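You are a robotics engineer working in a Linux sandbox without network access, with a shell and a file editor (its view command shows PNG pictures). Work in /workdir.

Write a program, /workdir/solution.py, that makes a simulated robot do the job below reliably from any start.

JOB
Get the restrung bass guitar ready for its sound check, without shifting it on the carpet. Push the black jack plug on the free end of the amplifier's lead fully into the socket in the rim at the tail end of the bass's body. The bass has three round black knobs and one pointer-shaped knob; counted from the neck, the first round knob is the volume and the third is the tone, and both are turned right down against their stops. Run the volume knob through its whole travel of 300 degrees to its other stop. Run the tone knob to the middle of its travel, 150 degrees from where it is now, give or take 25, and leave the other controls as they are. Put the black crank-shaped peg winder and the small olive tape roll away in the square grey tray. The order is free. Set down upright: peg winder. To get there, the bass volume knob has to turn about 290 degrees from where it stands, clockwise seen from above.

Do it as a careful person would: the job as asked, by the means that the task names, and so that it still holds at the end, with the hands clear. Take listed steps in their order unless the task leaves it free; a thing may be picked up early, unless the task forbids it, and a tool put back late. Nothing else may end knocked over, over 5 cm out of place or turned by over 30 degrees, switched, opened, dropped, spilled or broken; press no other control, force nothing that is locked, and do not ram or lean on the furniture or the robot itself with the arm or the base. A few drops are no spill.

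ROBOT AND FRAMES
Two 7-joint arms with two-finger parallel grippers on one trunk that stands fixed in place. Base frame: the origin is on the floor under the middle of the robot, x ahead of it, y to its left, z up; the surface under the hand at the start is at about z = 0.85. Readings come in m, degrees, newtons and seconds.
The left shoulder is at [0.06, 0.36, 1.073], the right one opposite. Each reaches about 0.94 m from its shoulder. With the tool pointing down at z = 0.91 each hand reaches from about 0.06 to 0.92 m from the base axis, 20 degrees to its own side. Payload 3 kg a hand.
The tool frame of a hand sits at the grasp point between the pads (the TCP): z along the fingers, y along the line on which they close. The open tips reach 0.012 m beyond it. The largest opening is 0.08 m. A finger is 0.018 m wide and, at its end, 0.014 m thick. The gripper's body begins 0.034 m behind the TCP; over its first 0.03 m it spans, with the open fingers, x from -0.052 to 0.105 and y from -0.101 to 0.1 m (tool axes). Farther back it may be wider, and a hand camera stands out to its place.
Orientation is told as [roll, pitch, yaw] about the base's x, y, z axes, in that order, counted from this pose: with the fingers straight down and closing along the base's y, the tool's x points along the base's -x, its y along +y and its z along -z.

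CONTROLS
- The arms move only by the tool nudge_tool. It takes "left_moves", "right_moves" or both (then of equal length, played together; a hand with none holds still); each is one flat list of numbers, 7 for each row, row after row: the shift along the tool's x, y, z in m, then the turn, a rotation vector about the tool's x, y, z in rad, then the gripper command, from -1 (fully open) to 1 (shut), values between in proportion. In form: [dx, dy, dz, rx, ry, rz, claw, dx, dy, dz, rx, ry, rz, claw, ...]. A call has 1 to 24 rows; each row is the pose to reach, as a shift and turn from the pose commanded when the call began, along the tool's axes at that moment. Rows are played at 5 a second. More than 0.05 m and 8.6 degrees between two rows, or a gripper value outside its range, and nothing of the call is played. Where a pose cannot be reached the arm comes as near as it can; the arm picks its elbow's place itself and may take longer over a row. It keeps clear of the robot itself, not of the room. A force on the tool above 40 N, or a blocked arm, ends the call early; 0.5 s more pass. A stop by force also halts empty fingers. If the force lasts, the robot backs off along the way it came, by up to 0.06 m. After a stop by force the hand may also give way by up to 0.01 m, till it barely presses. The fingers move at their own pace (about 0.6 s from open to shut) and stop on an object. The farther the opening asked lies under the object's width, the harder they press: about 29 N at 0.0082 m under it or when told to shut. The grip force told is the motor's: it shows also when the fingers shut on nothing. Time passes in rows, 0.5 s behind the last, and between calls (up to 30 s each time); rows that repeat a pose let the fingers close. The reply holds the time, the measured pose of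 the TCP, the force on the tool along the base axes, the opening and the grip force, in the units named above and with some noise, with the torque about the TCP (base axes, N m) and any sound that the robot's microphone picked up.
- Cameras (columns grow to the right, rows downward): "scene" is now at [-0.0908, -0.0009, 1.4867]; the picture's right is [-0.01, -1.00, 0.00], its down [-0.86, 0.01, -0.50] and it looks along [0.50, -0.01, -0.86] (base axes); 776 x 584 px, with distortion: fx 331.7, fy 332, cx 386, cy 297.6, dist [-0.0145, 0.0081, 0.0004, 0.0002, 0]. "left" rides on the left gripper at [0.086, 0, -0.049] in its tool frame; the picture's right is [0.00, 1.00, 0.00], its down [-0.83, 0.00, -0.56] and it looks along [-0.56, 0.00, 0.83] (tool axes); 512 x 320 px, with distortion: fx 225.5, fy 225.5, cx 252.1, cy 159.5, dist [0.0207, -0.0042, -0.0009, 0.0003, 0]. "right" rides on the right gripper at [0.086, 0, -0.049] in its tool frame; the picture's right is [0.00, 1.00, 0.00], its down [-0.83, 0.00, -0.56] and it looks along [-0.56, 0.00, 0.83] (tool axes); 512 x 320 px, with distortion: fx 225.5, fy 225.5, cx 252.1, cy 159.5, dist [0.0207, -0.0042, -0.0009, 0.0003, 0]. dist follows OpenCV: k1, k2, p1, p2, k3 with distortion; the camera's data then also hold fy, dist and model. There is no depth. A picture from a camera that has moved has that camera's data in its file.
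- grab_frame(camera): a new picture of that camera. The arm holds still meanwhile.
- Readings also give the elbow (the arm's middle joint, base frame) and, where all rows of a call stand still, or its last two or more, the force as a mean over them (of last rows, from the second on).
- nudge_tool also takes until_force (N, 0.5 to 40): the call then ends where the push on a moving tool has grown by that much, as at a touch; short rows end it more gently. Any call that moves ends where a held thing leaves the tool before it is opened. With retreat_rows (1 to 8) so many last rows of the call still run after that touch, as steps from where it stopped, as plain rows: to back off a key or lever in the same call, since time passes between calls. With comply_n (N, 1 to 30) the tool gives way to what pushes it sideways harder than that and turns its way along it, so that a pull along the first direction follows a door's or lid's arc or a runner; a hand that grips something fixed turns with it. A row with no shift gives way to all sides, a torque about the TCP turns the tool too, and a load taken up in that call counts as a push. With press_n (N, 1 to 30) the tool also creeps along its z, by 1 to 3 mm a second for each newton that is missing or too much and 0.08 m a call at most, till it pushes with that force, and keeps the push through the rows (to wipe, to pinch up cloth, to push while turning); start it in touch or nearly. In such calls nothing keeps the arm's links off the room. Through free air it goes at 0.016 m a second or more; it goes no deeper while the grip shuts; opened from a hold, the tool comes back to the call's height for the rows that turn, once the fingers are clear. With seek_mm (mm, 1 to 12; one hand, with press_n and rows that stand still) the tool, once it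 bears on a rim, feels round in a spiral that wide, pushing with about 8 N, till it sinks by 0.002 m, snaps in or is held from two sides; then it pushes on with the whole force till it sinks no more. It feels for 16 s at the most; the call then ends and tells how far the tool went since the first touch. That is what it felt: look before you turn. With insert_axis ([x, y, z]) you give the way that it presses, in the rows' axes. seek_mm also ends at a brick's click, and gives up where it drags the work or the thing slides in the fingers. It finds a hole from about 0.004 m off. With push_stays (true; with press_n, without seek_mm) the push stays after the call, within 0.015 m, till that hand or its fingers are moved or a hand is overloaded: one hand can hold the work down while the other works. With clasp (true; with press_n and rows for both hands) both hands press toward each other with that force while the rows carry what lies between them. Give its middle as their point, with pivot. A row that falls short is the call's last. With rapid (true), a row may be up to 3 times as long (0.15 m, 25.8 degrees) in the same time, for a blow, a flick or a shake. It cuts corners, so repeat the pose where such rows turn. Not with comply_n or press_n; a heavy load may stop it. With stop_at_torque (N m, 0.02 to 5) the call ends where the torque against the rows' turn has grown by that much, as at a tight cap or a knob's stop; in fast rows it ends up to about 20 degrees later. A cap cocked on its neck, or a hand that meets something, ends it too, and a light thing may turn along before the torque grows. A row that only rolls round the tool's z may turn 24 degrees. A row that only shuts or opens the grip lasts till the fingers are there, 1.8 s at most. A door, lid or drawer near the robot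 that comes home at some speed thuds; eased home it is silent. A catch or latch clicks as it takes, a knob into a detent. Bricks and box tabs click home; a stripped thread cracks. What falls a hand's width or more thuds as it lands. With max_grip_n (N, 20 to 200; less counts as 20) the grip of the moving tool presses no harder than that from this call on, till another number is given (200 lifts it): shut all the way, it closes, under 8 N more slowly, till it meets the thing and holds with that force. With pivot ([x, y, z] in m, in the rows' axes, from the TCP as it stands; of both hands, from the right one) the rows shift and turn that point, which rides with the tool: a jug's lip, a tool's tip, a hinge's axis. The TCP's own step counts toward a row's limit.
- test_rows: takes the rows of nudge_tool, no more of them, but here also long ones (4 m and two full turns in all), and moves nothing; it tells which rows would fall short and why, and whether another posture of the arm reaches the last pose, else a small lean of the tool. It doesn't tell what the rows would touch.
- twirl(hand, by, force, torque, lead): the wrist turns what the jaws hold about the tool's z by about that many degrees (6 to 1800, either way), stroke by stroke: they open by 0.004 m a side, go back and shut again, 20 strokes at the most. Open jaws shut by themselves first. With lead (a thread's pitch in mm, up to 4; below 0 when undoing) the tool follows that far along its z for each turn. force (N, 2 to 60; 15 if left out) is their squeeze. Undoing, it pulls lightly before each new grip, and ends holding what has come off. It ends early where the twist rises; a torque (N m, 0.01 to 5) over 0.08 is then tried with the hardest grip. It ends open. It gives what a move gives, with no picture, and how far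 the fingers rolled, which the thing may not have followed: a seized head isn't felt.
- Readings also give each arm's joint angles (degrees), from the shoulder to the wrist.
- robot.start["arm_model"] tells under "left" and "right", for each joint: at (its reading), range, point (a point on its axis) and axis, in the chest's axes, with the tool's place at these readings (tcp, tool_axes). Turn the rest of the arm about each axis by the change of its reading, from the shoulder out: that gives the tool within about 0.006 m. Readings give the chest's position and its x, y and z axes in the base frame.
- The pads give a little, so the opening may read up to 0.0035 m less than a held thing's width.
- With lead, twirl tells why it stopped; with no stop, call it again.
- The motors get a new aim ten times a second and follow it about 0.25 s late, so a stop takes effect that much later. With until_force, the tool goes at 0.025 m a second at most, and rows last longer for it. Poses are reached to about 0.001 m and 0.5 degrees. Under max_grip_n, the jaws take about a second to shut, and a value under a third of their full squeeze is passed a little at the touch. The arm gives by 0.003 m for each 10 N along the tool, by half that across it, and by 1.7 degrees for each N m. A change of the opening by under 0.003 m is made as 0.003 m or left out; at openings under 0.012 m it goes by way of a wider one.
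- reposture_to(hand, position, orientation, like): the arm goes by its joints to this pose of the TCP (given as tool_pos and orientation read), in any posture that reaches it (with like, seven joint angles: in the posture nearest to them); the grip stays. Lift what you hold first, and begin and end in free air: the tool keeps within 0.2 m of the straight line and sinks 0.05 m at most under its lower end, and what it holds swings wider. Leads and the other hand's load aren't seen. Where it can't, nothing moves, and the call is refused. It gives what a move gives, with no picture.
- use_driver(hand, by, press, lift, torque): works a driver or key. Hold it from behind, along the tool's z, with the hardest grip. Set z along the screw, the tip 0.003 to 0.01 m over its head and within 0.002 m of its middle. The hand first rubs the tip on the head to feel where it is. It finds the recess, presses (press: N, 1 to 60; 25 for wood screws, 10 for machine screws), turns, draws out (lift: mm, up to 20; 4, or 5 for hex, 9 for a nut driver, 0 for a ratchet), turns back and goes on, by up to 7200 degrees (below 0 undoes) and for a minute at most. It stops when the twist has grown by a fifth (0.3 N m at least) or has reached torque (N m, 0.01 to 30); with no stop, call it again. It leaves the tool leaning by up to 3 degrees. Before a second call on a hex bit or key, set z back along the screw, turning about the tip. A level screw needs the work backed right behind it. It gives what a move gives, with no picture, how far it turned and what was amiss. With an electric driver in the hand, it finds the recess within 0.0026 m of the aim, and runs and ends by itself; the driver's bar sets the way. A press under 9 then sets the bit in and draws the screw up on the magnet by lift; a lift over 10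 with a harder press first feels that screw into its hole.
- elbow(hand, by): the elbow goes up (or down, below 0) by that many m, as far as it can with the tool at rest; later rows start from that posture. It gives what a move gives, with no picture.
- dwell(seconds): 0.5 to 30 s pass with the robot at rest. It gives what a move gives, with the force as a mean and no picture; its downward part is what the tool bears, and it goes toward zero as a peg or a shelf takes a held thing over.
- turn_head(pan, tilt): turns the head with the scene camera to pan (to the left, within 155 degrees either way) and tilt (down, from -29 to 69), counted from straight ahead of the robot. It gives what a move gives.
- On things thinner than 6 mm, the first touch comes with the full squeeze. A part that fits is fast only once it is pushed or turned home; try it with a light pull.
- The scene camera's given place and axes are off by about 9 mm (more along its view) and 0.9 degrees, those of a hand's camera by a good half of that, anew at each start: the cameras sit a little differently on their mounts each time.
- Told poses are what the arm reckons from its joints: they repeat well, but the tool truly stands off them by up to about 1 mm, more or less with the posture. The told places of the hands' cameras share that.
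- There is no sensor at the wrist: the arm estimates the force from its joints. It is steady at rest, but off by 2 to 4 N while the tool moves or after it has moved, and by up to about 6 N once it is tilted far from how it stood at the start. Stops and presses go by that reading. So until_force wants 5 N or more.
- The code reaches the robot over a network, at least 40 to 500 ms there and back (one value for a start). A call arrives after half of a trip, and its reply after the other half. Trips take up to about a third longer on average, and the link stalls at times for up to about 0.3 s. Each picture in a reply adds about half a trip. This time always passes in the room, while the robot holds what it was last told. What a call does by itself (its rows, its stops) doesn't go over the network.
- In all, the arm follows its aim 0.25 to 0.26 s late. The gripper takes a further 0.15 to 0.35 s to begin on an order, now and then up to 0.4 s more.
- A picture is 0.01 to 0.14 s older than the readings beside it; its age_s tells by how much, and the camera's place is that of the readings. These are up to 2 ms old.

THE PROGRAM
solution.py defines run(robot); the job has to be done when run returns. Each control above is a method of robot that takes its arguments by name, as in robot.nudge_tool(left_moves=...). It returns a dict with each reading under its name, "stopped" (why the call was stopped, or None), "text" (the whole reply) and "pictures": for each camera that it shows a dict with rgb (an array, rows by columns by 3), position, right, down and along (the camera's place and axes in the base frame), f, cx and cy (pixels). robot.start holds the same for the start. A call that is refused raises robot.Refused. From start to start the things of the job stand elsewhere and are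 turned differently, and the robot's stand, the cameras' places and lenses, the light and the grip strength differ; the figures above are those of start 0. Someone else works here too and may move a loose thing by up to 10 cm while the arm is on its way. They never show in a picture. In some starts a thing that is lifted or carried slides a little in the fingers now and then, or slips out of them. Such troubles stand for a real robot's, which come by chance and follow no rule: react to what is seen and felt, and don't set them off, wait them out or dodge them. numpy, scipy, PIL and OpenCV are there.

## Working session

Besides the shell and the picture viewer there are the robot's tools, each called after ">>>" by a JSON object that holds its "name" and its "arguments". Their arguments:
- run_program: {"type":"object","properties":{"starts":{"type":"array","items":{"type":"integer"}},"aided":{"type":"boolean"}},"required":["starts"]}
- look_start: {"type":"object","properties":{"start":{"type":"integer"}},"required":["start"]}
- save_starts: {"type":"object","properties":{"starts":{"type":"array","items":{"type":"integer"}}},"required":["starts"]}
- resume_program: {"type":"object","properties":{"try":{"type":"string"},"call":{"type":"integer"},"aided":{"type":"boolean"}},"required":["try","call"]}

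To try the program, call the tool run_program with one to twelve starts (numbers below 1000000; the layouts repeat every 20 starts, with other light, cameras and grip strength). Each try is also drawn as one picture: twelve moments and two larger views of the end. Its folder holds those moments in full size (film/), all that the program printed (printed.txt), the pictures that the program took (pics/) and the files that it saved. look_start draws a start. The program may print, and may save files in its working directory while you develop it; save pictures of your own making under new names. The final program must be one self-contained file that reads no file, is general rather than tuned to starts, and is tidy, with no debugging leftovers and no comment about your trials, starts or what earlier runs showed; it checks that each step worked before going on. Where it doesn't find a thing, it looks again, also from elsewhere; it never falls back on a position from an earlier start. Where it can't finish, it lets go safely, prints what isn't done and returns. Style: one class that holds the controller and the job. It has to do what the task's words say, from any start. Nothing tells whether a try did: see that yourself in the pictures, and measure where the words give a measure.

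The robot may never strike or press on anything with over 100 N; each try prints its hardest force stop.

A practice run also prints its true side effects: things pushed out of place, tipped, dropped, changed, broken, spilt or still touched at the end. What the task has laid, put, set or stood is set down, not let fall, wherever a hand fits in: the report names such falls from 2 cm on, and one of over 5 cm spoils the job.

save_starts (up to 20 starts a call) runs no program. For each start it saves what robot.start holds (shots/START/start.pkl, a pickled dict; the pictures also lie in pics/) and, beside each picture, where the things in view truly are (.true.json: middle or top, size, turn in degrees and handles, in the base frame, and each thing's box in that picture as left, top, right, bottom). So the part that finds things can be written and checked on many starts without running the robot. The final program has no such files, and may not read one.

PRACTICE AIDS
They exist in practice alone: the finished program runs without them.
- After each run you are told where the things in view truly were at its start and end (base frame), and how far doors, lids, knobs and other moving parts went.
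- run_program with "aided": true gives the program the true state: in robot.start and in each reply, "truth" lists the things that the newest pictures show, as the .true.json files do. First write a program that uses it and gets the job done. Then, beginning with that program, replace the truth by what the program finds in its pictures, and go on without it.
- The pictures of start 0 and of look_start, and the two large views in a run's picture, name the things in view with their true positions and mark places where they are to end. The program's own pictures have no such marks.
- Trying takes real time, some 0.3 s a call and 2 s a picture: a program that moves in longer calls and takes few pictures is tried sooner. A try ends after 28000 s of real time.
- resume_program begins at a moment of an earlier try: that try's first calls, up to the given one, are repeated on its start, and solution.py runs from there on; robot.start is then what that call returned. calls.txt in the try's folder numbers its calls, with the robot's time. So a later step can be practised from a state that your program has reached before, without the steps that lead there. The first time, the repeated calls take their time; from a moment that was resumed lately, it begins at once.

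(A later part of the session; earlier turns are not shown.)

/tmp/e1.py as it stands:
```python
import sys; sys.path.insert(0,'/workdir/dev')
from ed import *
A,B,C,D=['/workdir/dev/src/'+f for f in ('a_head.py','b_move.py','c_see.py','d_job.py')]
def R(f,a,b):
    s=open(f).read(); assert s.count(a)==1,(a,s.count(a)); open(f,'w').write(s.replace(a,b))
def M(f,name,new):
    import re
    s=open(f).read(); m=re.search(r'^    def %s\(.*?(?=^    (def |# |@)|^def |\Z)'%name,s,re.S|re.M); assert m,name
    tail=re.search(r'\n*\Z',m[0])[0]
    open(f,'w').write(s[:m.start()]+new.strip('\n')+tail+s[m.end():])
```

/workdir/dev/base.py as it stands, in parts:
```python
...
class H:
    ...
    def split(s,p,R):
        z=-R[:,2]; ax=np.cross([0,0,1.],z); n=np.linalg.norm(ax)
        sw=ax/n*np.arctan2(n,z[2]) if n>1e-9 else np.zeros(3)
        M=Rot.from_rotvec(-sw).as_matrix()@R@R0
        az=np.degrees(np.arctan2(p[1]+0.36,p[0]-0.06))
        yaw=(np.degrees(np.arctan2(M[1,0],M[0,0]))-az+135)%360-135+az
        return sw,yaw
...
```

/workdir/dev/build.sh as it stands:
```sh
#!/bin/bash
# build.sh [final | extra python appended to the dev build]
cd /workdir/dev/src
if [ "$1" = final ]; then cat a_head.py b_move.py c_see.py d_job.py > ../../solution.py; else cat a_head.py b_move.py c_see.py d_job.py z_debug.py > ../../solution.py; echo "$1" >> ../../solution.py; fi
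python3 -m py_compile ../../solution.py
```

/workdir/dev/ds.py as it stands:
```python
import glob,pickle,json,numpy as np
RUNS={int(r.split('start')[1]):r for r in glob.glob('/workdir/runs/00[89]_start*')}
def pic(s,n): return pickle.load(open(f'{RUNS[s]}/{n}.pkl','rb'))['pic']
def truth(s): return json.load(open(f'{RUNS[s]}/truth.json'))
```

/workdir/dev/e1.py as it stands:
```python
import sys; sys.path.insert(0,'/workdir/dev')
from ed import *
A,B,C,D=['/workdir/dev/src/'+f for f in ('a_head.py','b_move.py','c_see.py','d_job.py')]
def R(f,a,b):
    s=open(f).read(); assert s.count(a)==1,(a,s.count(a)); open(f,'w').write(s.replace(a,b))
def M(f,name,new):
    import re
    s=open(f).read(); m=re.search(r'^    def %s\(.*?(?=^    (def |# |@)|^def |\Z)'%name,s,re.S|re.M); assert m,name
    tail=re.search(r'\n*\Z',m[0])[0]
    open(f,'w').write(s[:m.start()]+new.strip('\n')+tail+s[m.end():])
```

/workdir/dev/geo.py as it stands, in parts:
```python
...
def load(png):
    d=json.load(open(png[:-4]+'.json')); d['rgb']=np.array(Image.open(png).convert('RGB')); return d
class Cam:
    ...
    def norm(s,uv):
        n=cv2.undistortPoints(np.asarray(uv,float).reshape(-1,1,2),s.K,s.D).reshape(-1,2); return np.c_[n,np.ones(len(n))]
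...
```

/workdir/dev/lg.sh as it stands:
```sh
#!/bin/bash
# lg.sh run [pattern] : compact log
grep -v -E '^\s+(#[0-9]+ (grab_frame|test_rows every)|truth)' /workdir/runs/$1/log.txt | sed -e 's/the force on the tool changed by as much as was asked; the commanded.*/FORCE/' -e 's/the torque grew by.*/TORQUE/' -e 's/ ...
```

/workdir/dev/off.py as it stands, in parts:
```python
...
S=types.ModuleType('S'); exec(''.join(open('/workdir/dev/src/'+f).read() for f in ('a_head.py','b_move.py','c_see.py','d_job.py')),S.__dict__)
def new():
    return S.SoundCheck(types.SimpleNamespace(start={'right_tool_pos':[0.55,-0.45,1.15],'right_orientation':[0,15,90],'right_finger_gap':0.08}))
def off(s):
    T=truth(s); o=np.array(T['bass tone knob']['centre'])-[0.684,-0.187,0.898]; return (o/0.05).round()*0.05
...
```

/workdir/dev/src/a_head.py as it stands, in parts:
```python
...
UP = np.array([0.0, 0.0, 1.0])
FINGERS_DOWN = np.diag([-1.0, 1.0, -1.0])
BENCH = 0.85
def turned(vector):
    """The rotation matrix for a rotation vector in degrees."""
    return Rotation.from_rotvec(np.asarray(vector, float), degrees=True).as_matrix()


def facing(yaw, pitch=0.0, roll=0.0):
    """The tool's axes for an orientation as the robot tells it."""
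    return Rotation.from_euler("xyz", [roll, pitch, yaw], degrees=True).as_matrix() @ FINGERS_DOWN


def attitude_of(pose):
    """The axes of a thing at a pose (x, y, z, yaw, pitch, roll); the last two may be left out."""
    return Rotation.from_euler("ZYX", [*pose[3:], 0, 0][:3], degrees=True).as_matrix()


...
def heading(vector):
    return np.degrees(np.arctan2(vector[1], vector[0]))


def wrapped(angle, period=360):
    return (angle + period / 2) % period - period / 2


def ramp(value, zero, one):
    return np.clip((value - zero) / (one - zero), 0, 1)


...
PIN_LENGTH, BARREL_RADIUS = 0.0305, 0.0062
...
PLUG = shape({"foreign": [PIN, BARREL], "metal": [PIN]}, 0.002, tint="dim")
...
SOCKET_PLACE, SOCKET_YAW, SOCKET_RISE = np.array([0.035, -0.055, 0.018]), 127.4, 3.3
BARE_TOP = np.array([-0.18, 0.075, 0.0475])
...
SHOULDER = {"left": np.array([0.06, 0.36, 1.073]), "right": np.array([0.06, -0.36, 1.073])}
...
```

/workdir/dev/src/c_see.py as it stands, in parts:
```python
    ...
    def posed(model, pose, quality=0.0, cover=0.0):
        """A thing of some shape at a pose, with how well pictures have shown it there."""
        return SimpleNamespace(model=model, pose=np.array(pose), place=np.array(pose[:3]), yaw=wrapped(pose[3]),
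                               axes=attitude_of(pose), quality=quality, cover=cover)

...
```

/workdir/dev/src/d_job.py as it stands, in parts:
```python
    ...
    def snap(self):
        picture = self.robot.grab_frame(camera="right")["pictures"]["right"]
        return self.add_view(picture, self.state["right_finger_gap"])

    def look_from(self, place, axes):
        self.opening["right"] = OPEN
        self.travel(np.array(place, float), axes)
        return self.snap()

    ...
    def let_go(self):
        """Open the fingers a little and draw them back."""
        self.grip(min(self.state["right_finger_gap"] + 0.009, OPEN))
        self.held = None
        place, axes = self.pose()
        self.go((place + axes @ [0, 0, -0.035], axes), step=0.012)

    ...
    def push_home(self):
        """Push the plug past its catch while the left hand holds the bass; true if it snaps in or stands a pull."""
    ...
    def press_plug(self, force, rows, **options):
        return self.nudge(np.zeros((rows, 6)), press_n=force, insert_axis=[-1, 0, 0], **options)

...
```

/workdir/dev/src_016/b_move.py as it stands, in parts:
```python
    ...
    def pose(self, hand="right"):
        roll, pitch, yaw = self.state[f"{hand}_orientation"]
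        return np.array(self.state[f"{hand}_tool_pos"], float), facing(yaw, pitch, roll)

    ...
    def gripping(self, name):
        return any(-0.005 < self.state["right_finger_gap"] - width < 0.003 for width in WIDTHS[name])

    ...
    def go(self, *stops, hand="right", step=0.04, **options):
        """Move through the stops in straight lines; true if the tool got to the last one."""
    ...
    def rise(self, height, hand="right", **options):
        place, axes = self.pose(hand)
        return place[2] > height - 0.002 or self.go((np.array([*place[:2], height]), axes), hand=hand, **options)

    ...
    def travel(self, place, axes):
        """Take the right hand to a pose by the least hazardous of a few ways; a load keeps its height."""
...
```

```bash
cd /workdir/dev; cat > t22.py <<'EOF'
from off import *
for s in sorted(RUNS): print(s%20, off(s)[:2].round(2).tolist(), end='; ')
EOF
python3 t22.py; echo; grep -h "out of reach" ../runs/013_start4[2-6]/log.txt ../runs/011_start58/log.txt | cut -c1-260; W=150 ./lg.sh 009_start36 | tail -40
```

```text
0 [0.0, 0.0]; 1 [0.0, 0.05]; 2 [0.05, 0.0]; 3 [0.0, 0.05]; 4 [0.05, 0.0]; 5 [0.05, 0.05]; 6 [0.05, 0.0]; 7 [0.05, 0.0]; 8 [0.0, 0.0]; 9 [0.05, 0.0]; 10 [0.0, 0.1]; 11 [0.0, 0.0]; 12 [0.0, 0.1]; 13 [0.0, 0.05]; 14 [-0.05, -0.05]; 15 [-0.05, 0.05]; 16 [0.1, 0.0]; 17 [0.0, 0.05]; 18 [0.0, 0.0]; 19 [0.05, 0.05]; 
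   #166 r [0.5239, -0.238, 1.152] [-0.1, 8.9, -8.5] F[-1.8, -1.2, -1.7] M0.01 gap 0.0798  right hand out of reach, approached as far as the arm can: row 11 (row 11: the arm would meet the other arm; short by 0.022 m and 5.0 degrees) || the left wrist leant on 
   #177 r [0.5486, -0.228, 1.1229] [-0.9, -5.5, 29.0] F[-0.4, -1.0, -0.9] M0.01 gap 0.0798  right hand out of reach, approached as far as the arm can: row 5 (row 5: the arm would meet the other arm; short by 0.018 m and 1.0 degrees) || stops so far: 1, the har
   #179 l [0.5534, -0.1168, 0.9093] [-0.1, -0.2, 0.2] F[1.5, 2.4, -3.4] M0.05 gap 0.0  left hand out of reach, approached as far as the arm can: row 1 (row 1: the arm would meet the other arm; short by 0.038 m and 0.0 degrees) || stops so far: 1, the hardest a
   #164 r [0.5498, -0.1936, 1.1265] [-0.8, -4.3, 30.8] F[0.8, -1.5, -1.3] M0.08 gap 0.0794  right hand out of reach, approached as far as the arm can: row 6 (row 6: the arm would meet the other arm; short by 0.022 m and 1.0 degrees)
   #166 l [0.5041, -0.0631, 0.9094] [0.3, -0.3, -0.3] F[0.4, 4.4, 17.8] M0.24 gap 0.0  left hand out of reach, approached as far as the arm can: row 1 (row 1: the arm would meet the other arm; short by 0.037 m and 0.0 degrees)
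   #163 r [0.5254, -0.2334, 1.1524] [0.1, 9.2, -7.8] F[5.0, -0.9, 0.5] M-0.2 gap 0.08  right hand out of reach, approached as far as the arm can: row 11 (row 11: the arm would meet the other arm; short by 0.019 m and 5.0 degrees) || the left wrist leant on som
   #174 r [0.5496, -0.213, 1.1251] [-0.8, -5.1, 29.7] F[1.6, 0.2, -1.2] M0.06 gap 0.08  right hand out of reach, approached as far as the arm can: row 5 (row 5: the arm would meet the other arm; short by 0.004 m and 0.0 degrees) || stops so far: 1
   #176 l [0.5567, -0.1112, 0.9094] [0.1, -0.3, 0.3] F[-0.1, -0.4, 2.7] M0.1 gap 0.0  left hand out of reach, approached as far as the arm can: row 1 (row 1: the arm would meet the other arm; short by 0.038 m and 0.0 degrees) || stops so far: 1
   #178 r [0.5504, -0.1666, 1.1306] [-0.6, -3.7, 32.2] F[0.9, -2.2, -0.8] M-0.18 gap 0.0801  right hand out of reach, approached as far as the arm can: row 7 (row 7: the arm would meet the other arm; short by 0.033 m and 2.0 degrees)
   #180 l [0.5542, -0.0644, 0.9087] [0.3, -0.5, 0.2] F[-0.1, 3.3, 18.8] M0.03 gap 0.0  left hand out of reach, approached as far as the arm can: row 1 (row 1: the arm would meet the other arm; short by 0.037 m and 0.0 degrees)
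   #153 r [0.5245, -0.2367, 1.1525] [0.1, 9.1, -8.4] F[-0.9, -0.1, 1.1] M-0.08 gap 0.0799  right hand out of reach, approached as far as the arm can: row 11 (row 11: the arm would meet the other arm; short by 0.026 m and 6.0 degrees) || the left wrist leant on
   #164 r [0.5496, -0.223, 1.1231] [-1.3, -5.3, 29.4] F[-0.2, 1.1, 0.7] M0.02 gap 0.0799  right hand out of reach, approached as far as the arm can: row 5 (row 5: the arm would meet the other arm; short by 0.013 m and 1.0 degrees) || stops so far: 1, the harde
   #166 l [0.554, -0.1139, 0.9111] [0.3, -0.3, -0.3] F[-0.2, 0.7, -1.3] M-0.11 gap 0.0  left hand out of reach, approached as far as the arm can: row 1 (row 1: the arm would meet the other arm; short by 0.036 m and 0.0 degrees) || stops so far: 1, the hardest 
   #263 l [0.5007, -0.1142, 1.0711] [-0.1, -0.1, 0.2] F[0.4, -1.2, -0.3] M-0.14 gap 0.0  left hand out of reach, approached as far as the arm can: row 5 (row 5: the arm would meet the other arm; short by 0.018 m and 0.0 degrees)
```

```bash
cd /workdir/dev; cat > t23.py <<'EOF'
from off import *
def st(p,o):
    a=S.facing(o[2],o[1],o[0]); w=np.array(p)-0.21*a[:,2]-S.SHOULDER['right']; al=w@a[:,2]
    return np.hypot(al,np.sqrt(w@w-al**2)-0.088)
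import glob
L=open('../runs/022_start56/log.txt').read().split('\n')
ok=[]
for l in L:
    m=re.match(r'\s+#(\d+) r (\[.*?\]) (\[.*?\])',l)
    if m:
        s=st(eval(m[2]),eval(m[3]))
        if 'stretched' in l: print('FAIL',m[1],m[2],m[3],round(s,4))
        elif s>0.69: ok.append((round(s,4),m[1],m[2],m[3]))
for o in sorted(ok)[-8:]: print(o)
EOF
python3 t23.py; sed -n '/^def at/,+3p' src/d_job.py; python3 - <<'EOF'
import pickle
d=pickle.load(open('/workdir/shots/0/start.pkl','rb')) if __import__('os').path.exists('/workdir/shots/0/start.pkl') else None
if d:
    for j in d['arm_model']['right']['joints'] if isinstance(d['arm_model']['right'],dict) and 'joints' in d['arm_model']['right'] else [d['arm_model']['right']]: print(j)
EOF
```

```text
FAIL 23 [0.8406, -0.2657, 0.9594] [0.7, -4.9, 137.4] 0.7193
FAIL 50 [0.8438, -0.2676, 0.9631] [0.2, -4.1, 141.0] 0.72
FAIL 83 [0.8409, -0.267, 0.9591] [0.8, -4.9, 137.5] 0.7198
FAIL 94 [0.8582, -0.3025, 0.883] [0.3, -3.1, 124.2] 0.7194
FAIL 98 [0.8581, -0.2937, 0.8757] [-0.3, -3.3, 127.8] 0.7188
FAIL 101 [0.8561, -0.2954, 0.9102] [-0.1, -3.3, 128.1] 0.7189
FAIL 107 [0.8407, -0.2629, 0.9595] [-0.2, -4.5, 153.3] 0.7194
FAIL 130 [0.8416, -0.2658, 0.9599] [0.9, -4.4, 137.2] 0.7197
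FAIL 141 [0.8586, -0.3014, 0.8775] [0.2, -3.3, 123.9] 0.7197
FAIL 145 [0.8576, -0.2924, 0.8718] [0.0, -3.1, 128.2] 0.7189
FAIL 148 [0.8569, -0.2941, 0.9065] [0.0, -3.1, 128.2] 0.7194
FAIL 154 [0.8415, -0.2631, 0.9601] [-0.6, -4.6, 152.6] 0.7196
FAIL 175 [0.8413, -0.2659, 0.9598] [0.7, -4.7, 137.0] 0.7195
FAIL 186 [0.8578, -0.3029, 0.8776] [0.4, -3.3, 124.0] 0.7195
FAIL 190 [0.8579, -0.2924, 0.8718] [0.0, -3.2, 128.0] 0.7194
FAIL 193 [0.857, -0.2939, 0.9067] [-0.1, -3.2, 128.0] 0.7194
FAIL 199 [0.841, -0.2626, 0.9594] [-0.5, -4.6, 153.2] 0.7194
(np.float64(0.7191), '191', '[0.8579, -0.2923, 0.8719]', '[-0.1, -3.2, 128.0]')
(np.float64(0.7191), '99', '[0.8577, -0.2933, 0.8751]', '[-0.1, -3.3, 128.1]')
(np.float64(0.7192), '100', '[0.8564, -0.2953, 0.9097]', '[-0.1, -3.3, 128.1]')
(np.float64(0.7192), '152', '[0.8577, -0.2923, 0.9597]', '[-0.2, 0.1, -141.5]')
(np.float64(0.7193), '147', '[0.8568, -0.2943, 0.906]', '[0.0, -3.1, 128.2]')
(np.float64(0.7194), '192', '[0.857, -0.2936, 0.9064]', '[-0.1, -3.2, 128.0]')
(np.float64(0.7198), '194', '[0.8585, -0.2926, 0.9602]', '[0.1, -0.1, 37.7]')
(np.float64(0.7199), '102', '[0.8584, -0.2936, 0.9598]', '[0.1, 0.0, 37.5]')
{'at': [-4.63, -42.26, -7.2, 125.34, -4.86, 96.69, -10.53], 'range': [[-164.0, 164.0], [-99.0, 99.0], [-164.0, 164.0], [6.0, 174.0], [-164.0, 164.0], [-33.0, 179.0], [-209.0, 119.0]], 'point': [[0.06, -0.36, 0.0], [0.06, -0.36, 0.0], [-0.1518, -0.3429, 0.2339], [-0.0922, -0.358, 0.2889], [0.2721, -0.4329, 0.4152], [0.2721, -0.4329, 0.4152], [0.3585, -0.449, 0.3081]], 'axis': [[0.0, 0.0, 1.0], [0.0807, 0.9967, 0.0], [-0.6702, 0.0543, 0.7402], [0.1726, 0.9814, 0.0843], [0.9765, -0.1817, 0.1161], [0.1829, 0.9831, 0.0002], [-0.0004, 0.0003, -1.0]], 'slides': [False, False, False, False, False, False, False], 'tcp': [0.3585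, -0.449, 0.2081], 'tool_axes': [[-1.0, 0.0002, 0.0004], [0.0002, 1.0, 0.0003], [-0.0004, 0.0003, -1.0]]}
```

```bash
cd /workdir/dev; cat > /tmp/p.py <<'EOF'
from e1 import *
R(B,'''    def in_reach(self, *stops):
''','''    @staticmethod
    def stretch(places, axes):
        """How far the right wrist is from its shoulder at one pose of the tool or at many."""
        wrist = places - 0.21 * axes[..., 2] - SHOULDER["right"]
        along = (wrist * axes[..., 2]).sum(-1)
        return np.hypot(along, np.sqrt((wrist ** 2).sum(-1) - along ** 2) - 0.088)

    def leant(self, place, axes, about=None, pivot=None):
        """A pose, leant by as little as keeps the arm from stretching: towards the shoulder, or about an axis."""
        about = turned(heading(place - SHOULDER["right"]) * UP)[:, 1] if about is None else about
        pivot = place if pivot is None else pivot
        turns = [turned(angle * about) for angle in sorted(range(-18, 19, 2), key=abs)]
        poses = [(pivot + turn @ (place - pivot), turn @ axes) for turn in turns]
        return next((pose for pose in poses if self.stretch(*pose) < ARM_REACH), (place, axes))

    def in_reach(self, *stops):
''')
R(B,'''
        wrist = places - 0.21 * axes[:, :, 2] - SHOULDER["right"]
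        along = (wrist * axes[:, :, 2]).sum(1)
        stretch = np.hypot(along, np.sqrt((wrist ** 2).sum(1) - along ** 2) - 0.088)
        out = places - SHOULDER["right"]
        twist = abs(wrapped(np.degrees(np.arctan2(-axes[:, 0, 1], axes[:, 1, 1]) - np.arctan2(out[:, 1], out[:, 0])) - 45))
''','''        stretch = self.stretch(places, axes)
        twist = abs(wrapped(heading(axes[:, :, 1].T) - heading((places - SHOULDER["right"]).T) - 135))
''')
R(B,"3 * ramp(stretch, 0.68, 0.71)","3 * ramp(stretch, ARM_REACH - 0.03, ARM_REACH)")
R(B,"(stretch > 0.71)","(stretch > ARM_REACH)")
R(A,"OPEN = 0.08\n","ARM_REACH = 0.71\nOPEN = 0.08\n")
R(D,'''        self.travel(np.array(place, float), axes)
''','''        self.travel(*self.leant(np.array(place, float), axes))
''')
M(D,'look_at_socket','''
    def look_at_socket(self, first, second):
        """Where the socket should be, and two pictures of it, each given by a turn, a pitch and a height."""
        bass = self.things["bass"]
        socket, yaw = bass.place + bass.axes @ SOCKET_PLACE, bass.yaw + SOCKET_YAW
        poses = [(socket + turned((yaw + turn) * UP) @ [-0.035, 0, height], facing(yaw + turn, pitch))
                 for turn, pitch, height in (first, second)]
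        view = self.look_from(*poses[0])
        self.go(self.leant(*poses[1]))
        return socket, yaw, [view, self.snap()]
''')
R(D,"socket, yaw, views = self.look_at_socket(offsets)","socket, yaw, views = self.look_at_socket(*offsets)")
R(D,"self.look_at_socket([(-50, 0, 0.06), (40, 0, 0.06)])[2]","self.look_at_socket((-50, 0, 0.06), (40, 0, 0.06))[2]")
R(D,'''spot, axes = bass.place + bass.axes @ BARE_TOP + 0.012 * UP, facing(0)''','''spot, axes = bass.place + bass.axes @ BARE_TOP + 0.012 * UP, facing(bass.yaw - 80)''')
R(D,"(spot + 0.15 * UP, axes), (spot + 0.015 * UP, axes)","(spot + 0.1 * UP, axes), (spot + 0.015 * UP, axes)")
R(D,'''self.rise(BENCH + 0.2, "left")''','''self.rise(BENCH + 0.16, "left")''')
M(D,'insert','''
    def way_in(self, tip, mouth, socket_axes):
        """The tool's poses with the plug's tip clear of the bass, just before the mouth, and in up to the catch."""
        way, axes = socket_axes[:, 0], socket_axes @ FINGERS_DOWN
        tips = [mouth - 0.03 * way + 0.008 * UP, mouth - 0.012 * way, mouth + (PIN_LENGTH - 0.006) * way]
        return [self.leant(place - axes @ tip, axes, way, place) for place in tips]

    def insert(self, clear, before, inside):
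        """Carry the plug to the socket and slide its pin in; true if the pin has entered."""
        def entered():
            return np.linalg.norm(self.pose()[0] - inside[0]) < 0.0125
        place, axes = self.pose()
        self.go((place + 0.02 * UP, axes), clear, before, step=0.02)
        if self.gripping("plug"):
            self.go(inside, step=0.004, until_force=8)
        if self.gripping("plug") and not entered():
            self.press_plug(10, 3, seek_mm=7)
        return self.gripping("plug") and entered()
''')
M(D,'lay_plug_down','''
    def lay_plug_down(self, rest, tip, way_in):
        """Take the plug back the way it came and lay it where it lay at first, if it is still held."""
        if self.gripping("plug"):
            place, axes = self.pose()
            spot, level = rest.place + rest.axes @ [tip[0] + PIN_LENGTH, 0, BARREL_RADIUS + tip[2]], facing(rest.yaw)
            at_socket = np.linalg.norm(place - way_in[2][0]) < 0.035
            back = way_in[1::-1] if at_socket else [(place + 0.02 * UP, axes)]
            self.go(*back, (spot + 0.018 * UP, level), step=0.015)
            place, axes = self.pose()
            self.go((np.array([*place[:2], spot[2] - 0.001]), axes), step=0.003, until_force=7)
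        place, axes = self.pose()
        self.let_go()
        self.things["plug"] = self.posed(PLUG, (*place[:2], BENCH, heading(-axes[:, 0])))
''')
R(D,'''            if (at_rest or tip[2] < 0.0095) and self.insert(tip, mouth, socket_axes) and self.push_home():''','''            way_in = self.way_in(tip, mouth, socket_axes)
            if (at_rest or tip[2] < 0.0095) and self.insert(*way_in) and self.push_home():''')
R(D,"self.lay_plug_down(rest, tip, mouth)","self.lay_plug_down(rest, tip, way_in)")
EOF
PYTHONPATH=. python3 /tmp/p.py; cat > t24.py <<'EOF'
from off import *
j=new()
rng=np.random.default_rng(0)
P=rng.uniform([0.3,-0.8,0.9],[0.8,0,1],(5,3)); A=np.array([S.facing(*rng.uniform([-180,-20,-20],[180,20,20])) for _ in range(5)])
out=P-S.SHOULDER['right']
print(abs(S.wrapped(np.degrees(np.arctan2(-A[:,0,1],A[:,1,1])-np.arctan2(out[:,1],out[:,0]))-45)))
print(abs(S.wrapped(S.heading(A[:,:,1].T)-S.heading(out.T)-135)))
sa=S.attitude_of((0,0,0,127.4))@S.turned([0,-3.3,0])
for x in (0.72,0.77,0.82,0.87):
    for p,a in j.way_in(np.array([-0.0426,0,0.0075]),np.array([x,-0.242,0.868]),sa): print(p.round(4), S.Rotation.from_matrix(a@S.FINGERS_DOWN).as_euler('xyz',True).round(1), round(j.stretch(p,a),4))
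print(j.leant(np.array([0.85,-0.26,0.928]),S.facing(147,-5)))
EOF
python3 t24.py
```

```text
[140.30987919 158.46973312 164.23529961  18.51102112 159.02872915]
[140.30987919 158.46973312 164.23529961  18.51102112 159.02872915]
[ 0.7643 -0.2999  0.8793] [  0.   -3.3 127.4] 0.6257
[ 0.7534 -0.2856  0.8723] [  0.   -3.3 127.4] 0.6158
[ 0.7312 -0.2567  0.8744] [  0.   -3.3 127.4] 0.5972
[ 0.8143 -0.2999  0.8793] [  0.   -3.3 127.4] 0.6756
[ 0.8034 -0.2856  0.8723] [  0.   -3.3 127.4] 0.6656
[ 0.7812 -0.2567  0.8744] [  0.   -3.3 127.4] 0.6468
[ 0.8637 -0.3004  0.8793] [ -6.   -3.3 127.4] 0.7066
[ 0.8532 -0.2858  0.8723] [ -2.   -3.3 127.4] 0.709
[ 0.8312 -0.2567  0.8744] [  0.   -3.3 127.4] 0.6964
[ 0.9143 -0.2999  0.8793] [  0.   -3.3 127.4] 0.7754
[ 0.9034 -0.2856  0.8723] [  0.   -3.3 127.4] 0.7653
[ 0.88   -0.2576  0.8743] [-12.   -3.3 127.4] 0.7082
(array([ 0.85 , -0.26 ,  0.928]), array([[ 0.84038294, -0.54113011,  0.0305731 ],
       [-0.54194579, -0.8382264 ,  0.06059096],
       [-0.00716041, -0.06748857, -0.99769435]]))
```

```bash
cd /workdir/dev; ./build.sh
```

```text
(no output)
```

>>> {"name": "run_program", "arguments": {"starts": [56,70,65,75], "aided": true}}

```text
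start 56: the program ran to its end; ended at 279 s after 132 calls; force stops 0; side effects: none; picture: runs/023_start56/film.png
truly, at the start (base frame, m): black jack plug middle [0.683, -0.4, 0.856], turned -90.0 degrees; bass guitar middle [0.667, 0.244, 0.911], turned 38.0 degrees; bass volume knob middle [0.775, -0.102, 0.904], turned to 0.0 degrees (shut 0.0, open 300.0); bass tone knob middle [0.784, -0.187, 0.898], turned to 0.0 degrees (shut 0.0, open 300.0); peg winder middle [0.683, -0.487, 0.887], turned 39.0 degrees; grey tray top [0.469, -0.537, 0.854], turned 24.0 degrees; olive masking tape roll middle [0.441, -0.68, 0.859], turned 99.0 degrees; pickup selector switch middle [0.608, 0.132, 0.927], turned to 0.0 degrees (shut -22.0, open 22.0)
truly, at the end (base frame, m): black jack plug middle [0.83, -0.257, 0.868], turned 38.0 degrees; bass guitar middle [0.667, 0.244, 0.911], turned 38.0 degrees; bass volume knob middle [0.775, -0.101, 0.904], turned to 299.6 degrees (shut 0.0, open 300.0); bass tone knob middle [0.784, -0.187, 0.898], turned to 150.1 degrees (shut 0.0, open 300.0); peg winder middle [0.487, -0.548, 0.891], turned 39.0 degrees; grey tray top [0.469, -0.537, 0.854], turned 24.0 degrees; olive masking tape roll middle [0.463, -0.52, 0.863], turned 34.0 degrees; filter pointer knob middle [0.768, -0.225, 0.894], turned to 135.0 degrees (shut 0.0, open 150.0); bass boost knob middle [0.784, -0.144, 0.901], turned to 20.0 degrees (shut 0.0, open 300.0); instrument lead middle [0.817, -0.409, 0.887]; contact cleaner can middle [1.029, -0.114, 0.907], turned -70.0 degrees; copper desoldering braid middle [0.943, -0.029, 0.853]; desoldering wick spool middle [1.024, -0.047, 0.867], turned 40.0 degrees; purple guitar pick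 middle [1.043, 0.007, 1.007], turned -90.0 degrees; silver jack plug middle [0.908, -0.576, 1.053], turned -90.0 degrees; black guitar pick middle [1.049, 0.025, 1.006], turned 110.0 degrees
truly, parts that move: bass volume knob turns from 0 (shut) to 300 (open) degrees: 0 at the start, 0 to 299.6 on the way, 299.6 at the end; bass tone knob turns from 0 (shut) to 300 (open) degrees: 0 at the start, 0 to 150.1 on the way, 150.1 at the end; pickup selector switch turns from -22 (shut) to 22 (open) degrees: 0 at the start, 0 to 0 on the way, 0 at the end; amplifier volume knob turns from 0 (shut) to 300 (open) degrees: 0 at the start, 0 to 0 on the way, 0 at the end; filter pointer knob turns from 0 (shut) to 150 (open) degrees: 135 at the start, 135 to 135 on the way, 135 at the end; bass boost knob turns from 0 (shut) to 300 (open) degrees: 20 at the start, 20 to 20 on the way, 20 at the end; preamp switch turns from -22 (shut) to 22 (open) degrees: 22 at the start, 22 to 22 on the way, 22 at the end

start 70: the program ran to its end; ended at 241 s after 132 calls; force stops 0; side effects: none; picture: runs/023_start70/film.png
truly, at the start (base frame, m): black jack plug middle [0.583, -0.3, 0.856], turned -90.0 degrees; bass guitar middle [0.566, 0.344, 0.911], turned 38.0 degrees; bass volume knob middle [0.675, -0.001, 0.904], turned to 0.0 degrees (shut 0.0, open 300.0); bass tone knob middle [0.684, -0.087, 0.898], turned to 0.0 degrees (shut 0.0, open 300.0); peg winder middle [0.47, -0.578, 0.887], turned -96.0 degrees; grey tray top [0.503, -0.688, 0.854], turned -162.0 degrees; olive masking tape roll middle [0.388, -0.684, 0.859], turned -114.0 degrees; pickup selector switch middle [0.508, 0.232, 0.927], turned to 0.0 degrees (shut -22.0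, open 22.0)
truly, at the end (base frame, m): black jack plug middle [0.73, -0.157, 0.868], turned 38.0 degrees; bass guitar middle [0.567, 0.345, 0.911], turned 38.0 degrees; bass volume knob middle [0.675, -0.001, 0.904], turned to 299.1 degrees (shut 0.0, open 300.0); bass tone knob middle [0.684, -0.087, 0.898], turned to 150.6 degrees (shut 0.0, open 300.0); peg winder middle [0.531, -0.683, 0.891], turned -72.0 degrees; grey tray top [0.503, -0.688, 0.854], turned -162.0 degrees; olive masking tape roll middle [0.498, -0.689, 0.863], turned -142.0 degrees; filter pointer knob middle [0.668, -0.125, 0.894], turned to 135.0 degrees (shut 0.0, open 150.0); bass boost knob middle [0.684, -0.044, 0.901], turned to 20.0 degrees (shut 0.0, open 300.0); contact cleaner spray button middle [0.929, -0.014, 0.974], slid to -0.0 (shut 0.0, open 0.003); instrument lead middle [0.717, -0.306, 0.887]; contact cleaner can middle [0.929, -0.014, 0.907], turned -70.0 degrees; silver jack plug middle [0.808, -0.476, 1.053], turned -90.0 degrees; purple guitar pick middle [0.943, 0.108, 1.007], turned -90.0 degrees; copper desoldering braid middle [0.843, 0.071, 0.853]; black guitar pick middle [0.949, 0.126, 1.006], turned 110.0 degrees
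truly, parts that move: bass volume knob turns from 0 (shut) to 300 (open) degrees: 0 at the start, 0 to 299.1 on the way, 299.1 at the end; bass tone knob turns from 0 (shut) to 300 (open) degrees: 0 at the start, 0 to 150.6 on the way, 150.6 at the end; pickup selector switch turns from -22 (shut) to 22 (open) degrees: 0 at the start, 0 to 0 on the way, 0 at the end; amplifier power switch turns from -22 (shut) to 22 (open) degrees: -22 at the start, -22 to -22 on the way, -22 at the end; amplifier volume knob turns from 0 (shut) to 300 (open) degrees: 0 at the start, 0 to 0 on the way, 0 at the end; filter pointer knob turns from 0 (shut) to 150 (open) degrees: 135 at the start, 135 to 135 on the way, 135 at the end; bass boost knob turns from 0 (shut) to 300 (open) degrees: 20 at the start, 20 to 20 on the way, 20 at the end; contact cleaner spray button slides from 0 (shut) to 3 (open) mm: -0 at the start, -0 to -0 on the way, -0 at the end

start 65: the program ran to its end; ended at 223 s after 132 calls; force stops 0; side effects: none; picture: runs/023_start65/film.png
truly, at the start (base frame, m): black jack plug middle [0.633, -0.35, 0.856], turned -90.0 degrees; bass guitar middle [0.617, 0.294, 0.911], turned 38.0 degrees; bass volume knob middle [0.725, -0.052, 0.904], turned to 0.0 degrees (shut 0.0, open 300.0); bass tone knob middle [0.734, -0.137, 0.898], turned to 0.0 degrees (shut 0.0, open 300.0); peg winder middle [0.42, -0.411, 0.887], turned -122.0 degrees; grey tray top [0.583, -0.695, 0.854], turned -89.0 degrees; olive masking tape roll middle [0.483, -0.668, 0.859], turned 93.0 degrees; pickup selector switch middle [0.558, 0.182, 0.927], turned to 0.0 degrees (shut -22.0, open 22.0); pot nut spanner middle [0.63, -0.525, 0.851],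 turned -88.0 degrees; silver jack plug middle [0.858, -0.526, 1.053], turned -90.0 degrees
truly, at the end (base frame, m): black jack plug middle [0.78, -0.207, 0.868], turned 38.0 degrees; bass guitar middle [0.616, 0.294, 0.911], turned 38.0 degrees; bass volume knob middle [0.725, -0.051, 0.904], turned to 298.6 degrees (shut 0.0, open 300.0); bass tone knob middle [0.734, -0.137, 0.898], turned to 151.0 degrees (shut 0.0, open 300.0); peg winder middle [0.606, -0.703, 0.891], turned -90.0 degrees; filter pointer knob middle [0.718, -0.175, 0.894], turned to 135.0 degrees (shut 0.0, open 150.0); bass boost knob middle [0.734, -0.094, 0.901], turned to 20.0 degrees (shut 0.0, open 300.0); instrument lead middle [0.768, -0.356, 0.887]; contact cleaner can middle [0.979, -0.064, 0.907], turned -70.0 degrees; purple guitar pick middle [0.993, 0.057, 1.007], turned -90.0 degrees; silver jack plug middle [0.858, -0.526, 1.053], turned -90.0 degrees; copper desoldering braid middle [0.893, 0.021, 0.853]; black guitar pick middle [0.999, 0.075, 1.006], turned 110.0 degrees; green guitar pick middle [0.98, 0.084, 1.006], turned -70.0 degrees; desoldering wick spool middle [0.974, 0.003, 0.867], turned 40.0 degrees; amplifier volume knob middle [0.87, -0.572, 1.053], turned to 0.0 degrees (shut 0.0, open 300.0)
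truly, parts that move: bass volume knob turns from 0 (shut) to 300 (open) degrees: 0 at the start, 0 to 298.6 on the way, 298.6 at the end; bass tone knob turns from 0 (shut) to 300 (open) degrees: 0 at the start, 0 to 151 on the way, 151 at the end; pickup selector switch turns from -22 (shut) to 22 (open) degrees: 0 at the start, 0 to 0 on the way, 0 at the end; amplifier volume knob turns from 0 (shut) to 300 (open) degrees: 0 at the start, 0 to 0 on the way, 0 at the end; filter pointer knob turns from 0 (shut) to 150 (open) degrees: 135 at the start, 135 to 135 on the way, 135 at the end; bass boost knob turns from 0 (shut) to 300 (open) degrees: 20 at the start, 20 to 20 on the way, 20 at the end; preamp switch turns from -22 (shut) to 22 (open) degrees: 22 at the start, 22 to 22 on the way, 22 at the end

start 75: the program ran to its end; ended at 219 s after 132 calls; force stops 0; side effects: none; picture: runs/023_start75/film.png
truly, at the start (base frame, m): black jack plug middle [0.533, -0.35, 0.856], turned -90.0 degrees; bass guitar middle [0.516, 0.294, 0.911], turned 38.0 degrees; bass volume knob middle [0.625, -0.051, 0.904], turned to 0.0 degrees (shut 0.0, open 300.0); bass tone knob middle [0.634, -0.137, 0.898], turned to 0.0 degrees (shut 0.0, open 300.0); peg winder middle [0.607, -0.551, 0.887], turned -91.0 degrees; grey tray top [0.434, -0.553, 0.854], turned -99.0 degrees; olive masking tape roll middle [0.336, -0.791, 0.859], turned 136.0 degrees; bass boost knob middle [0.634, -0.094, 0.901], turned to 20.0 degrees (shut 0.0, open 300.0); filter pointer knob middle [0.618, -0.175, 0.894], turned to 135.0 degrees (shut 0.0, open 150.0); green guitar pick middle [0.88, 0.084, 1.006], turned -70.0 degrees; purple guitar pick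 middle [0.893, 0.058, 1.007], turned -90.0 degrees; grey tray middle [0.434, -0.553, 0.862], turned -99.0 degrees; black guitar pick middle [0.899, 0.076, 1.006], turned 110.0 degrees; instrument lead middle [0.604, -0.369, 0.886]; copper desoldering braid middle [0.793, 0.021, 0.853]; contact cleaner can middle [0.879, -0.064, 0.907], turned -70.0 degrees
truly, at the end (base frame, m): black jack plug middle [0.68, -0.206, 0.868], turned 38.0 degrees; bass guitar middle [0.516, 0.295, 0.911], turned 38.0 degrees; bass volume knob middle [0.624, -0.051, 0.904], turned to 299.8 degrees (shut 0.0, open 300.0); bass tone knob middle [0.634, -0.137, 0.898], turned to 151.6 degrees (shut 0.0, open 300.0); peg winder middle [0.416, -0.558, 0.891], turned -98.0 degrees; grey tray top [0.434, -0.553, 0.854], turned -99.0 degrees; olive masking tape roll middle [0.453, -0.555, 0.863], turned 142.0 degrees; filter pointer knob middle [0.618, -0.175, 0.894], turned to 135.0 degrees (shut 0.0, open 150.0); bass boost knob middle [0.634, -0.094, 0.901], turned to 20.0 degrees (shut 0.0, open 300.0); instrument lead middle [0.667, -0.356, 0.887]; contact cleaner can middle [0.879, -0.064, 0.907], turned -70.0 degrees; purple guitar pick middle [0.893, 0.058, 1.007], turned -90.0 degrees; silver jack plug middle [0.758, -0.526, 1.053], turned -90.0 degrees; copper desoldering braid middle [0.793, 0.021, 0.853]; green guitar pick middle [0.88, 0.084, 1.006], turned -70.0 degrees; black guitar pick middle [0.899, 0.076, 1.006], turned 110.0 degrees
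truly, parts that move: bass volume knob turns from 0 (shut) to 300 (open) degrees: 0 at the start, 0 to 299.8 on the way, 299.8 at the end; bass tone knob turns from 0 (shut) to 300 (open) degrees: 0 at the start, 0 to 151.6 on the way, 151.6 at the end; bass boost knob turns from 0 (shut) to 300 (open) degrees: 20 at the start, 20 to 20 on the way, 20 at the end; filter pointer knob turns from 0 (shut) to 150 (open) degrees: 135 at the start, 135 to 135 on the way, 135 at the end; amplifier volume knob turns from 0 (shut) to 300 (open) degrees: 0 at the start, 0 to 0 on the way, 0 at the end; amplifier power switch turns from -22 (shut) to 22 (open) degrees: -22 at the start, -22 to -22 on the way, -22 at the end; preamp switch turns from -22 (shut) to 22 (open) degrees: 22 at the start, 22 to 22 on the way, 22 at the end
```

```bash
cd /workdir/dev; grep -h -E "out of reach|leant|heard|fall short" ../runs/023_*/log.txt | sed -e 's/F\[.*gap//' | cut -c1-220; W=200 ./lg.sh 023_start65 | sed -n '/turn_knob/,/find_socket/p' | head -50
```

```text
   #120 r [0.8263, -0.2528, 0.8764] [-0.3, -2.3, 127.5]  0.011 {'press_n': 24, 'insert_axis': [-1, 0, 0]} heard: snap
   #131 r [0.8539, -0.2505, 1.0441] [-1.2, 4.1, 167.6]  0.0798  right hand out of reach, approached as far as the arm can: row 4 (row 4: the arm is stretched; short by 0.022 m and 0.0 degrees)
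   #120 r [0.7785, -0.2055, 0.8755] [-0.2, -2.5, 127.4]  0.0111 {'press_n': 24, 'insert_axis': [-1, 0, 0]} heard: snap
   #120 r [0.727, -0.1535, 0.8764] [0.1, -2.9, 126.9]  0.0107 {'press_n': 24, 'insert_axis': [-1, 0, 0]} heard: snap
   #120 r [0.6755, -0.2016, 0.876] [-0.4, -2.6, 127.8]  0.0112 {'press_n': 24, 'insert_axis': [-1, 0, 0]} heard: snap
  101.5 turn_knob([Thing([0.7351,-0.1372,0.9045] 0 q0.80 c219 line 328)]) -> None
   #68 r [0.7352,-0.1383,0.9585] [3.7,-2.8,41.3] F[-0.7,-0.2,0.2] M-0.04 gap 0.0351  
   #69 r [0.7267,-0.0533,0.9419] [-3.2,-2.5,140.2] F[-0.7,-1.3,0.0] M0.02 gap 0.0351  
   #70 r [0.7265,-0.0532,0.9422] [-3.2,-2.5,140.2] F[-0.8,-1.2,0.3] M0.01 gap 0.0351  
   #71 r [0.7252,-0.0503,0.9126] [-3.6,-2.8,140.2] F[0.1,-0.5,1.6] M0.13 gap 0.0351 {'until_force': 8} 
   #72 r [0.7245,-0.0516,0.9128] [-3.4,-2.9,140.1] F[-3.8,-2.8,1.9] M0.07 gap 0.0255 {'max_grip_n': 20} 
   #73 r [0.7255,-0.051,0.9127] [1.6,-4.4,69.5] F[-1.0,-4.4,0.6] M0.0 gap 0.0252  
   #74 r [0.7258,-0.0502,0.9126] [1.6,-4.4,69.5] F[-0.2,-2.8,-0.5] M0.03 gap 0.0342  
   #75 r [0.7253,-0.0503,0.9131] [-3.7,-2.9,140.6] F[-0.3,-0.6,-0.4] M-0.08 gap 0.0342  
   #76 r [0.7244,-0.0516,0.9126] [-3.5,-3.0,140.4] F[-4.5,-3.7,1.3] M-0.04 gap 0.0246 {'max_grip_n': 20} 
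   #77 r [0.7256,-0.051,0.9125] [1.5,-4.2,69.4] F[0.5,-6.0,1.5] M0.0 gap 0.0246  
   #78 r [0.7256,-0.0498,0.9127] [1.5,-4.4,69.5] F[-0.3,-1.7,0.1] M0.03 gap 0.0348  
   #79 r [0.7253,-0.0509,0.9127] [-3.6,-2.9,140.7] F[-1.6,-1.0,0.4] M-0.09 gap 0.0348  
   #80 r [0.7247,-0.0521,0.9124] [-3.5,-3.0,140.4] F[-6.7,-5.7,1.1] M-0.1 gap 0.0258 {'max_grip_n': 20} 
   #81 r [0.7256,-0.0516,0.9127] [1.5,-4.5,69.4] F[-0.9,-4.8,0.7] M-0.08 gap 0.0258  
   #82 r [0.7251,-0.0503,0.9128] [1.5,-4.5,69.7] F[-1.0,0.1,-0.5] M0.0 gap 0.0348  
   #83 r [0.7247,-0.0503,0.9122] [-3.7,-2.9,140.7] F[0.1,-1.6,-0.1] M0.07 gap 0.0348  
   #84 r [0.7238,-0.0515,0.9124] [-3.6,-3.0,140.4] F[-4.1,-3.9,2.3] M-0.03 gap 0.024 {'max_grip_n': 20} 
   #85 r [0.7255,-0.051,0.9125] [1.5,-4.4,69.3] F[0.0,-4.6,-0.1] M-0.12 gap 0.024  
   #86 r [0.7252,-0.0503,0.9124] [1.5,-4.4,69.8] F[-1.6,-2.3,0.8] M0.0 gap 0.0351  
   #87 r [0.7255,-0.0501,0.9131] [-3.7,-2.7,140.9] F[-1.3,-0.6,-0.3] M-0.09 gap 0.0351  
   #88 r [0.7246,-0.0521,0.9125] [-3.6,-3.1,140.3] F[-3.6,-3.9,0.7] M-0.02 gap 0.0258 {'max_grip_n': 20} 
   #89 r [0.7247,-0.0516,0.9127] [-2.5,-3.7,121.3] F[0.4,-0.5,-0.1] M0.0 gap 0.0258 {'stop_at_torque': 0.15} stopped in row 15 (right hand): TORQUE
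   #90 r [0.7247,-0.0516,0.9127] [-2.5,-3.8,121.3] F[-0.3,-0.4,0.1] M0.01 gap 0.0348  
   #91 r [0.7253,-0.0528,0.942] [-2.4,-3.8,121.3] F[0.4,-2.0,-0.3] M-0.04 gap 0.0348  
  144.2 turn_knob([Thing([0.7256,-0.0505,0.9111] 0 q0.78 c236 line 330)]) -> None
   #92 r [0.7258,-0.0526,0.9603] [-2.5,-3.7,121.3] F[-0.5,-1.7,-0.4] M-0.02 gap 0.0801  
   #93 r [0.7305,-0.0959,0.9691] [0.0,0.2,-25.4] F[-0.4,-1.9,0.1] M0.02 gap 0.0801  
   #95 r [0.7309,-0.0952,0.9706] [-0.2,0.0,134.0] F[-0.2,-2.4,0.8] M0.0 gap 0.0801  
   #96 r [0.7306,-0.0951,0.9703] [-0.1,0.1,155.8] F[0.5,-0.7,-0.6] M-0.13 gap 0.0801  
  156.5 read_knobs() -> {volume:Thing([0.7262,-0.051,0.9116] 0 q0.79 c236 line 30),boost:Thing([0.736,-0.0944,0.9082] 0 q0.88 c224 line 310),tone:Thing([0.7357,-0.1374,0.9052] 0 q0.78 c218 line 180)}
   #98 r [0.6497,-0.3484,0.9604] [0.1,0.0,90.0] F[-1.2,0.7,-1.7] M-0.11 gap 0.0801  
   #100 r [0.6496,-0.349,0.9604] [0.0,0.0,-74.6] F[-0.7,-1.9,0.1] M-0.15 gap 0.0801  
   #101 r [0.6497,-0.3489,0.9592] [0.0,-0.1,-89.7] F[-0.6,-1.6,0.1] M0.02 gap 0.0801  
  165.3 seek([plug]) -> True
           = Thing([0.6497,-0.3501,0.85] 0 q0.82 c695)
   #103 r [0.7489,-0.2567,0.9601] [3.5,-0.7,68.9] F[-0.4,-2.2,0.0] M-0.1 gap 0.0801  
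   #104 r [0.7994,-0.2099,0.9293] [-0.1,-4.9,148.0] F[0.8,-2.5,0.2] M-0.11 gap 0.0801  
   #106 r [0.7813,-0.2264,0.9127] [0.2,-12.0,107.4] F[0.0,-1.4,1.2] M0.01 gap 0.0801  
  176.5 find_socket() -> [[0.77,-0.1929,0.868],arr]
```

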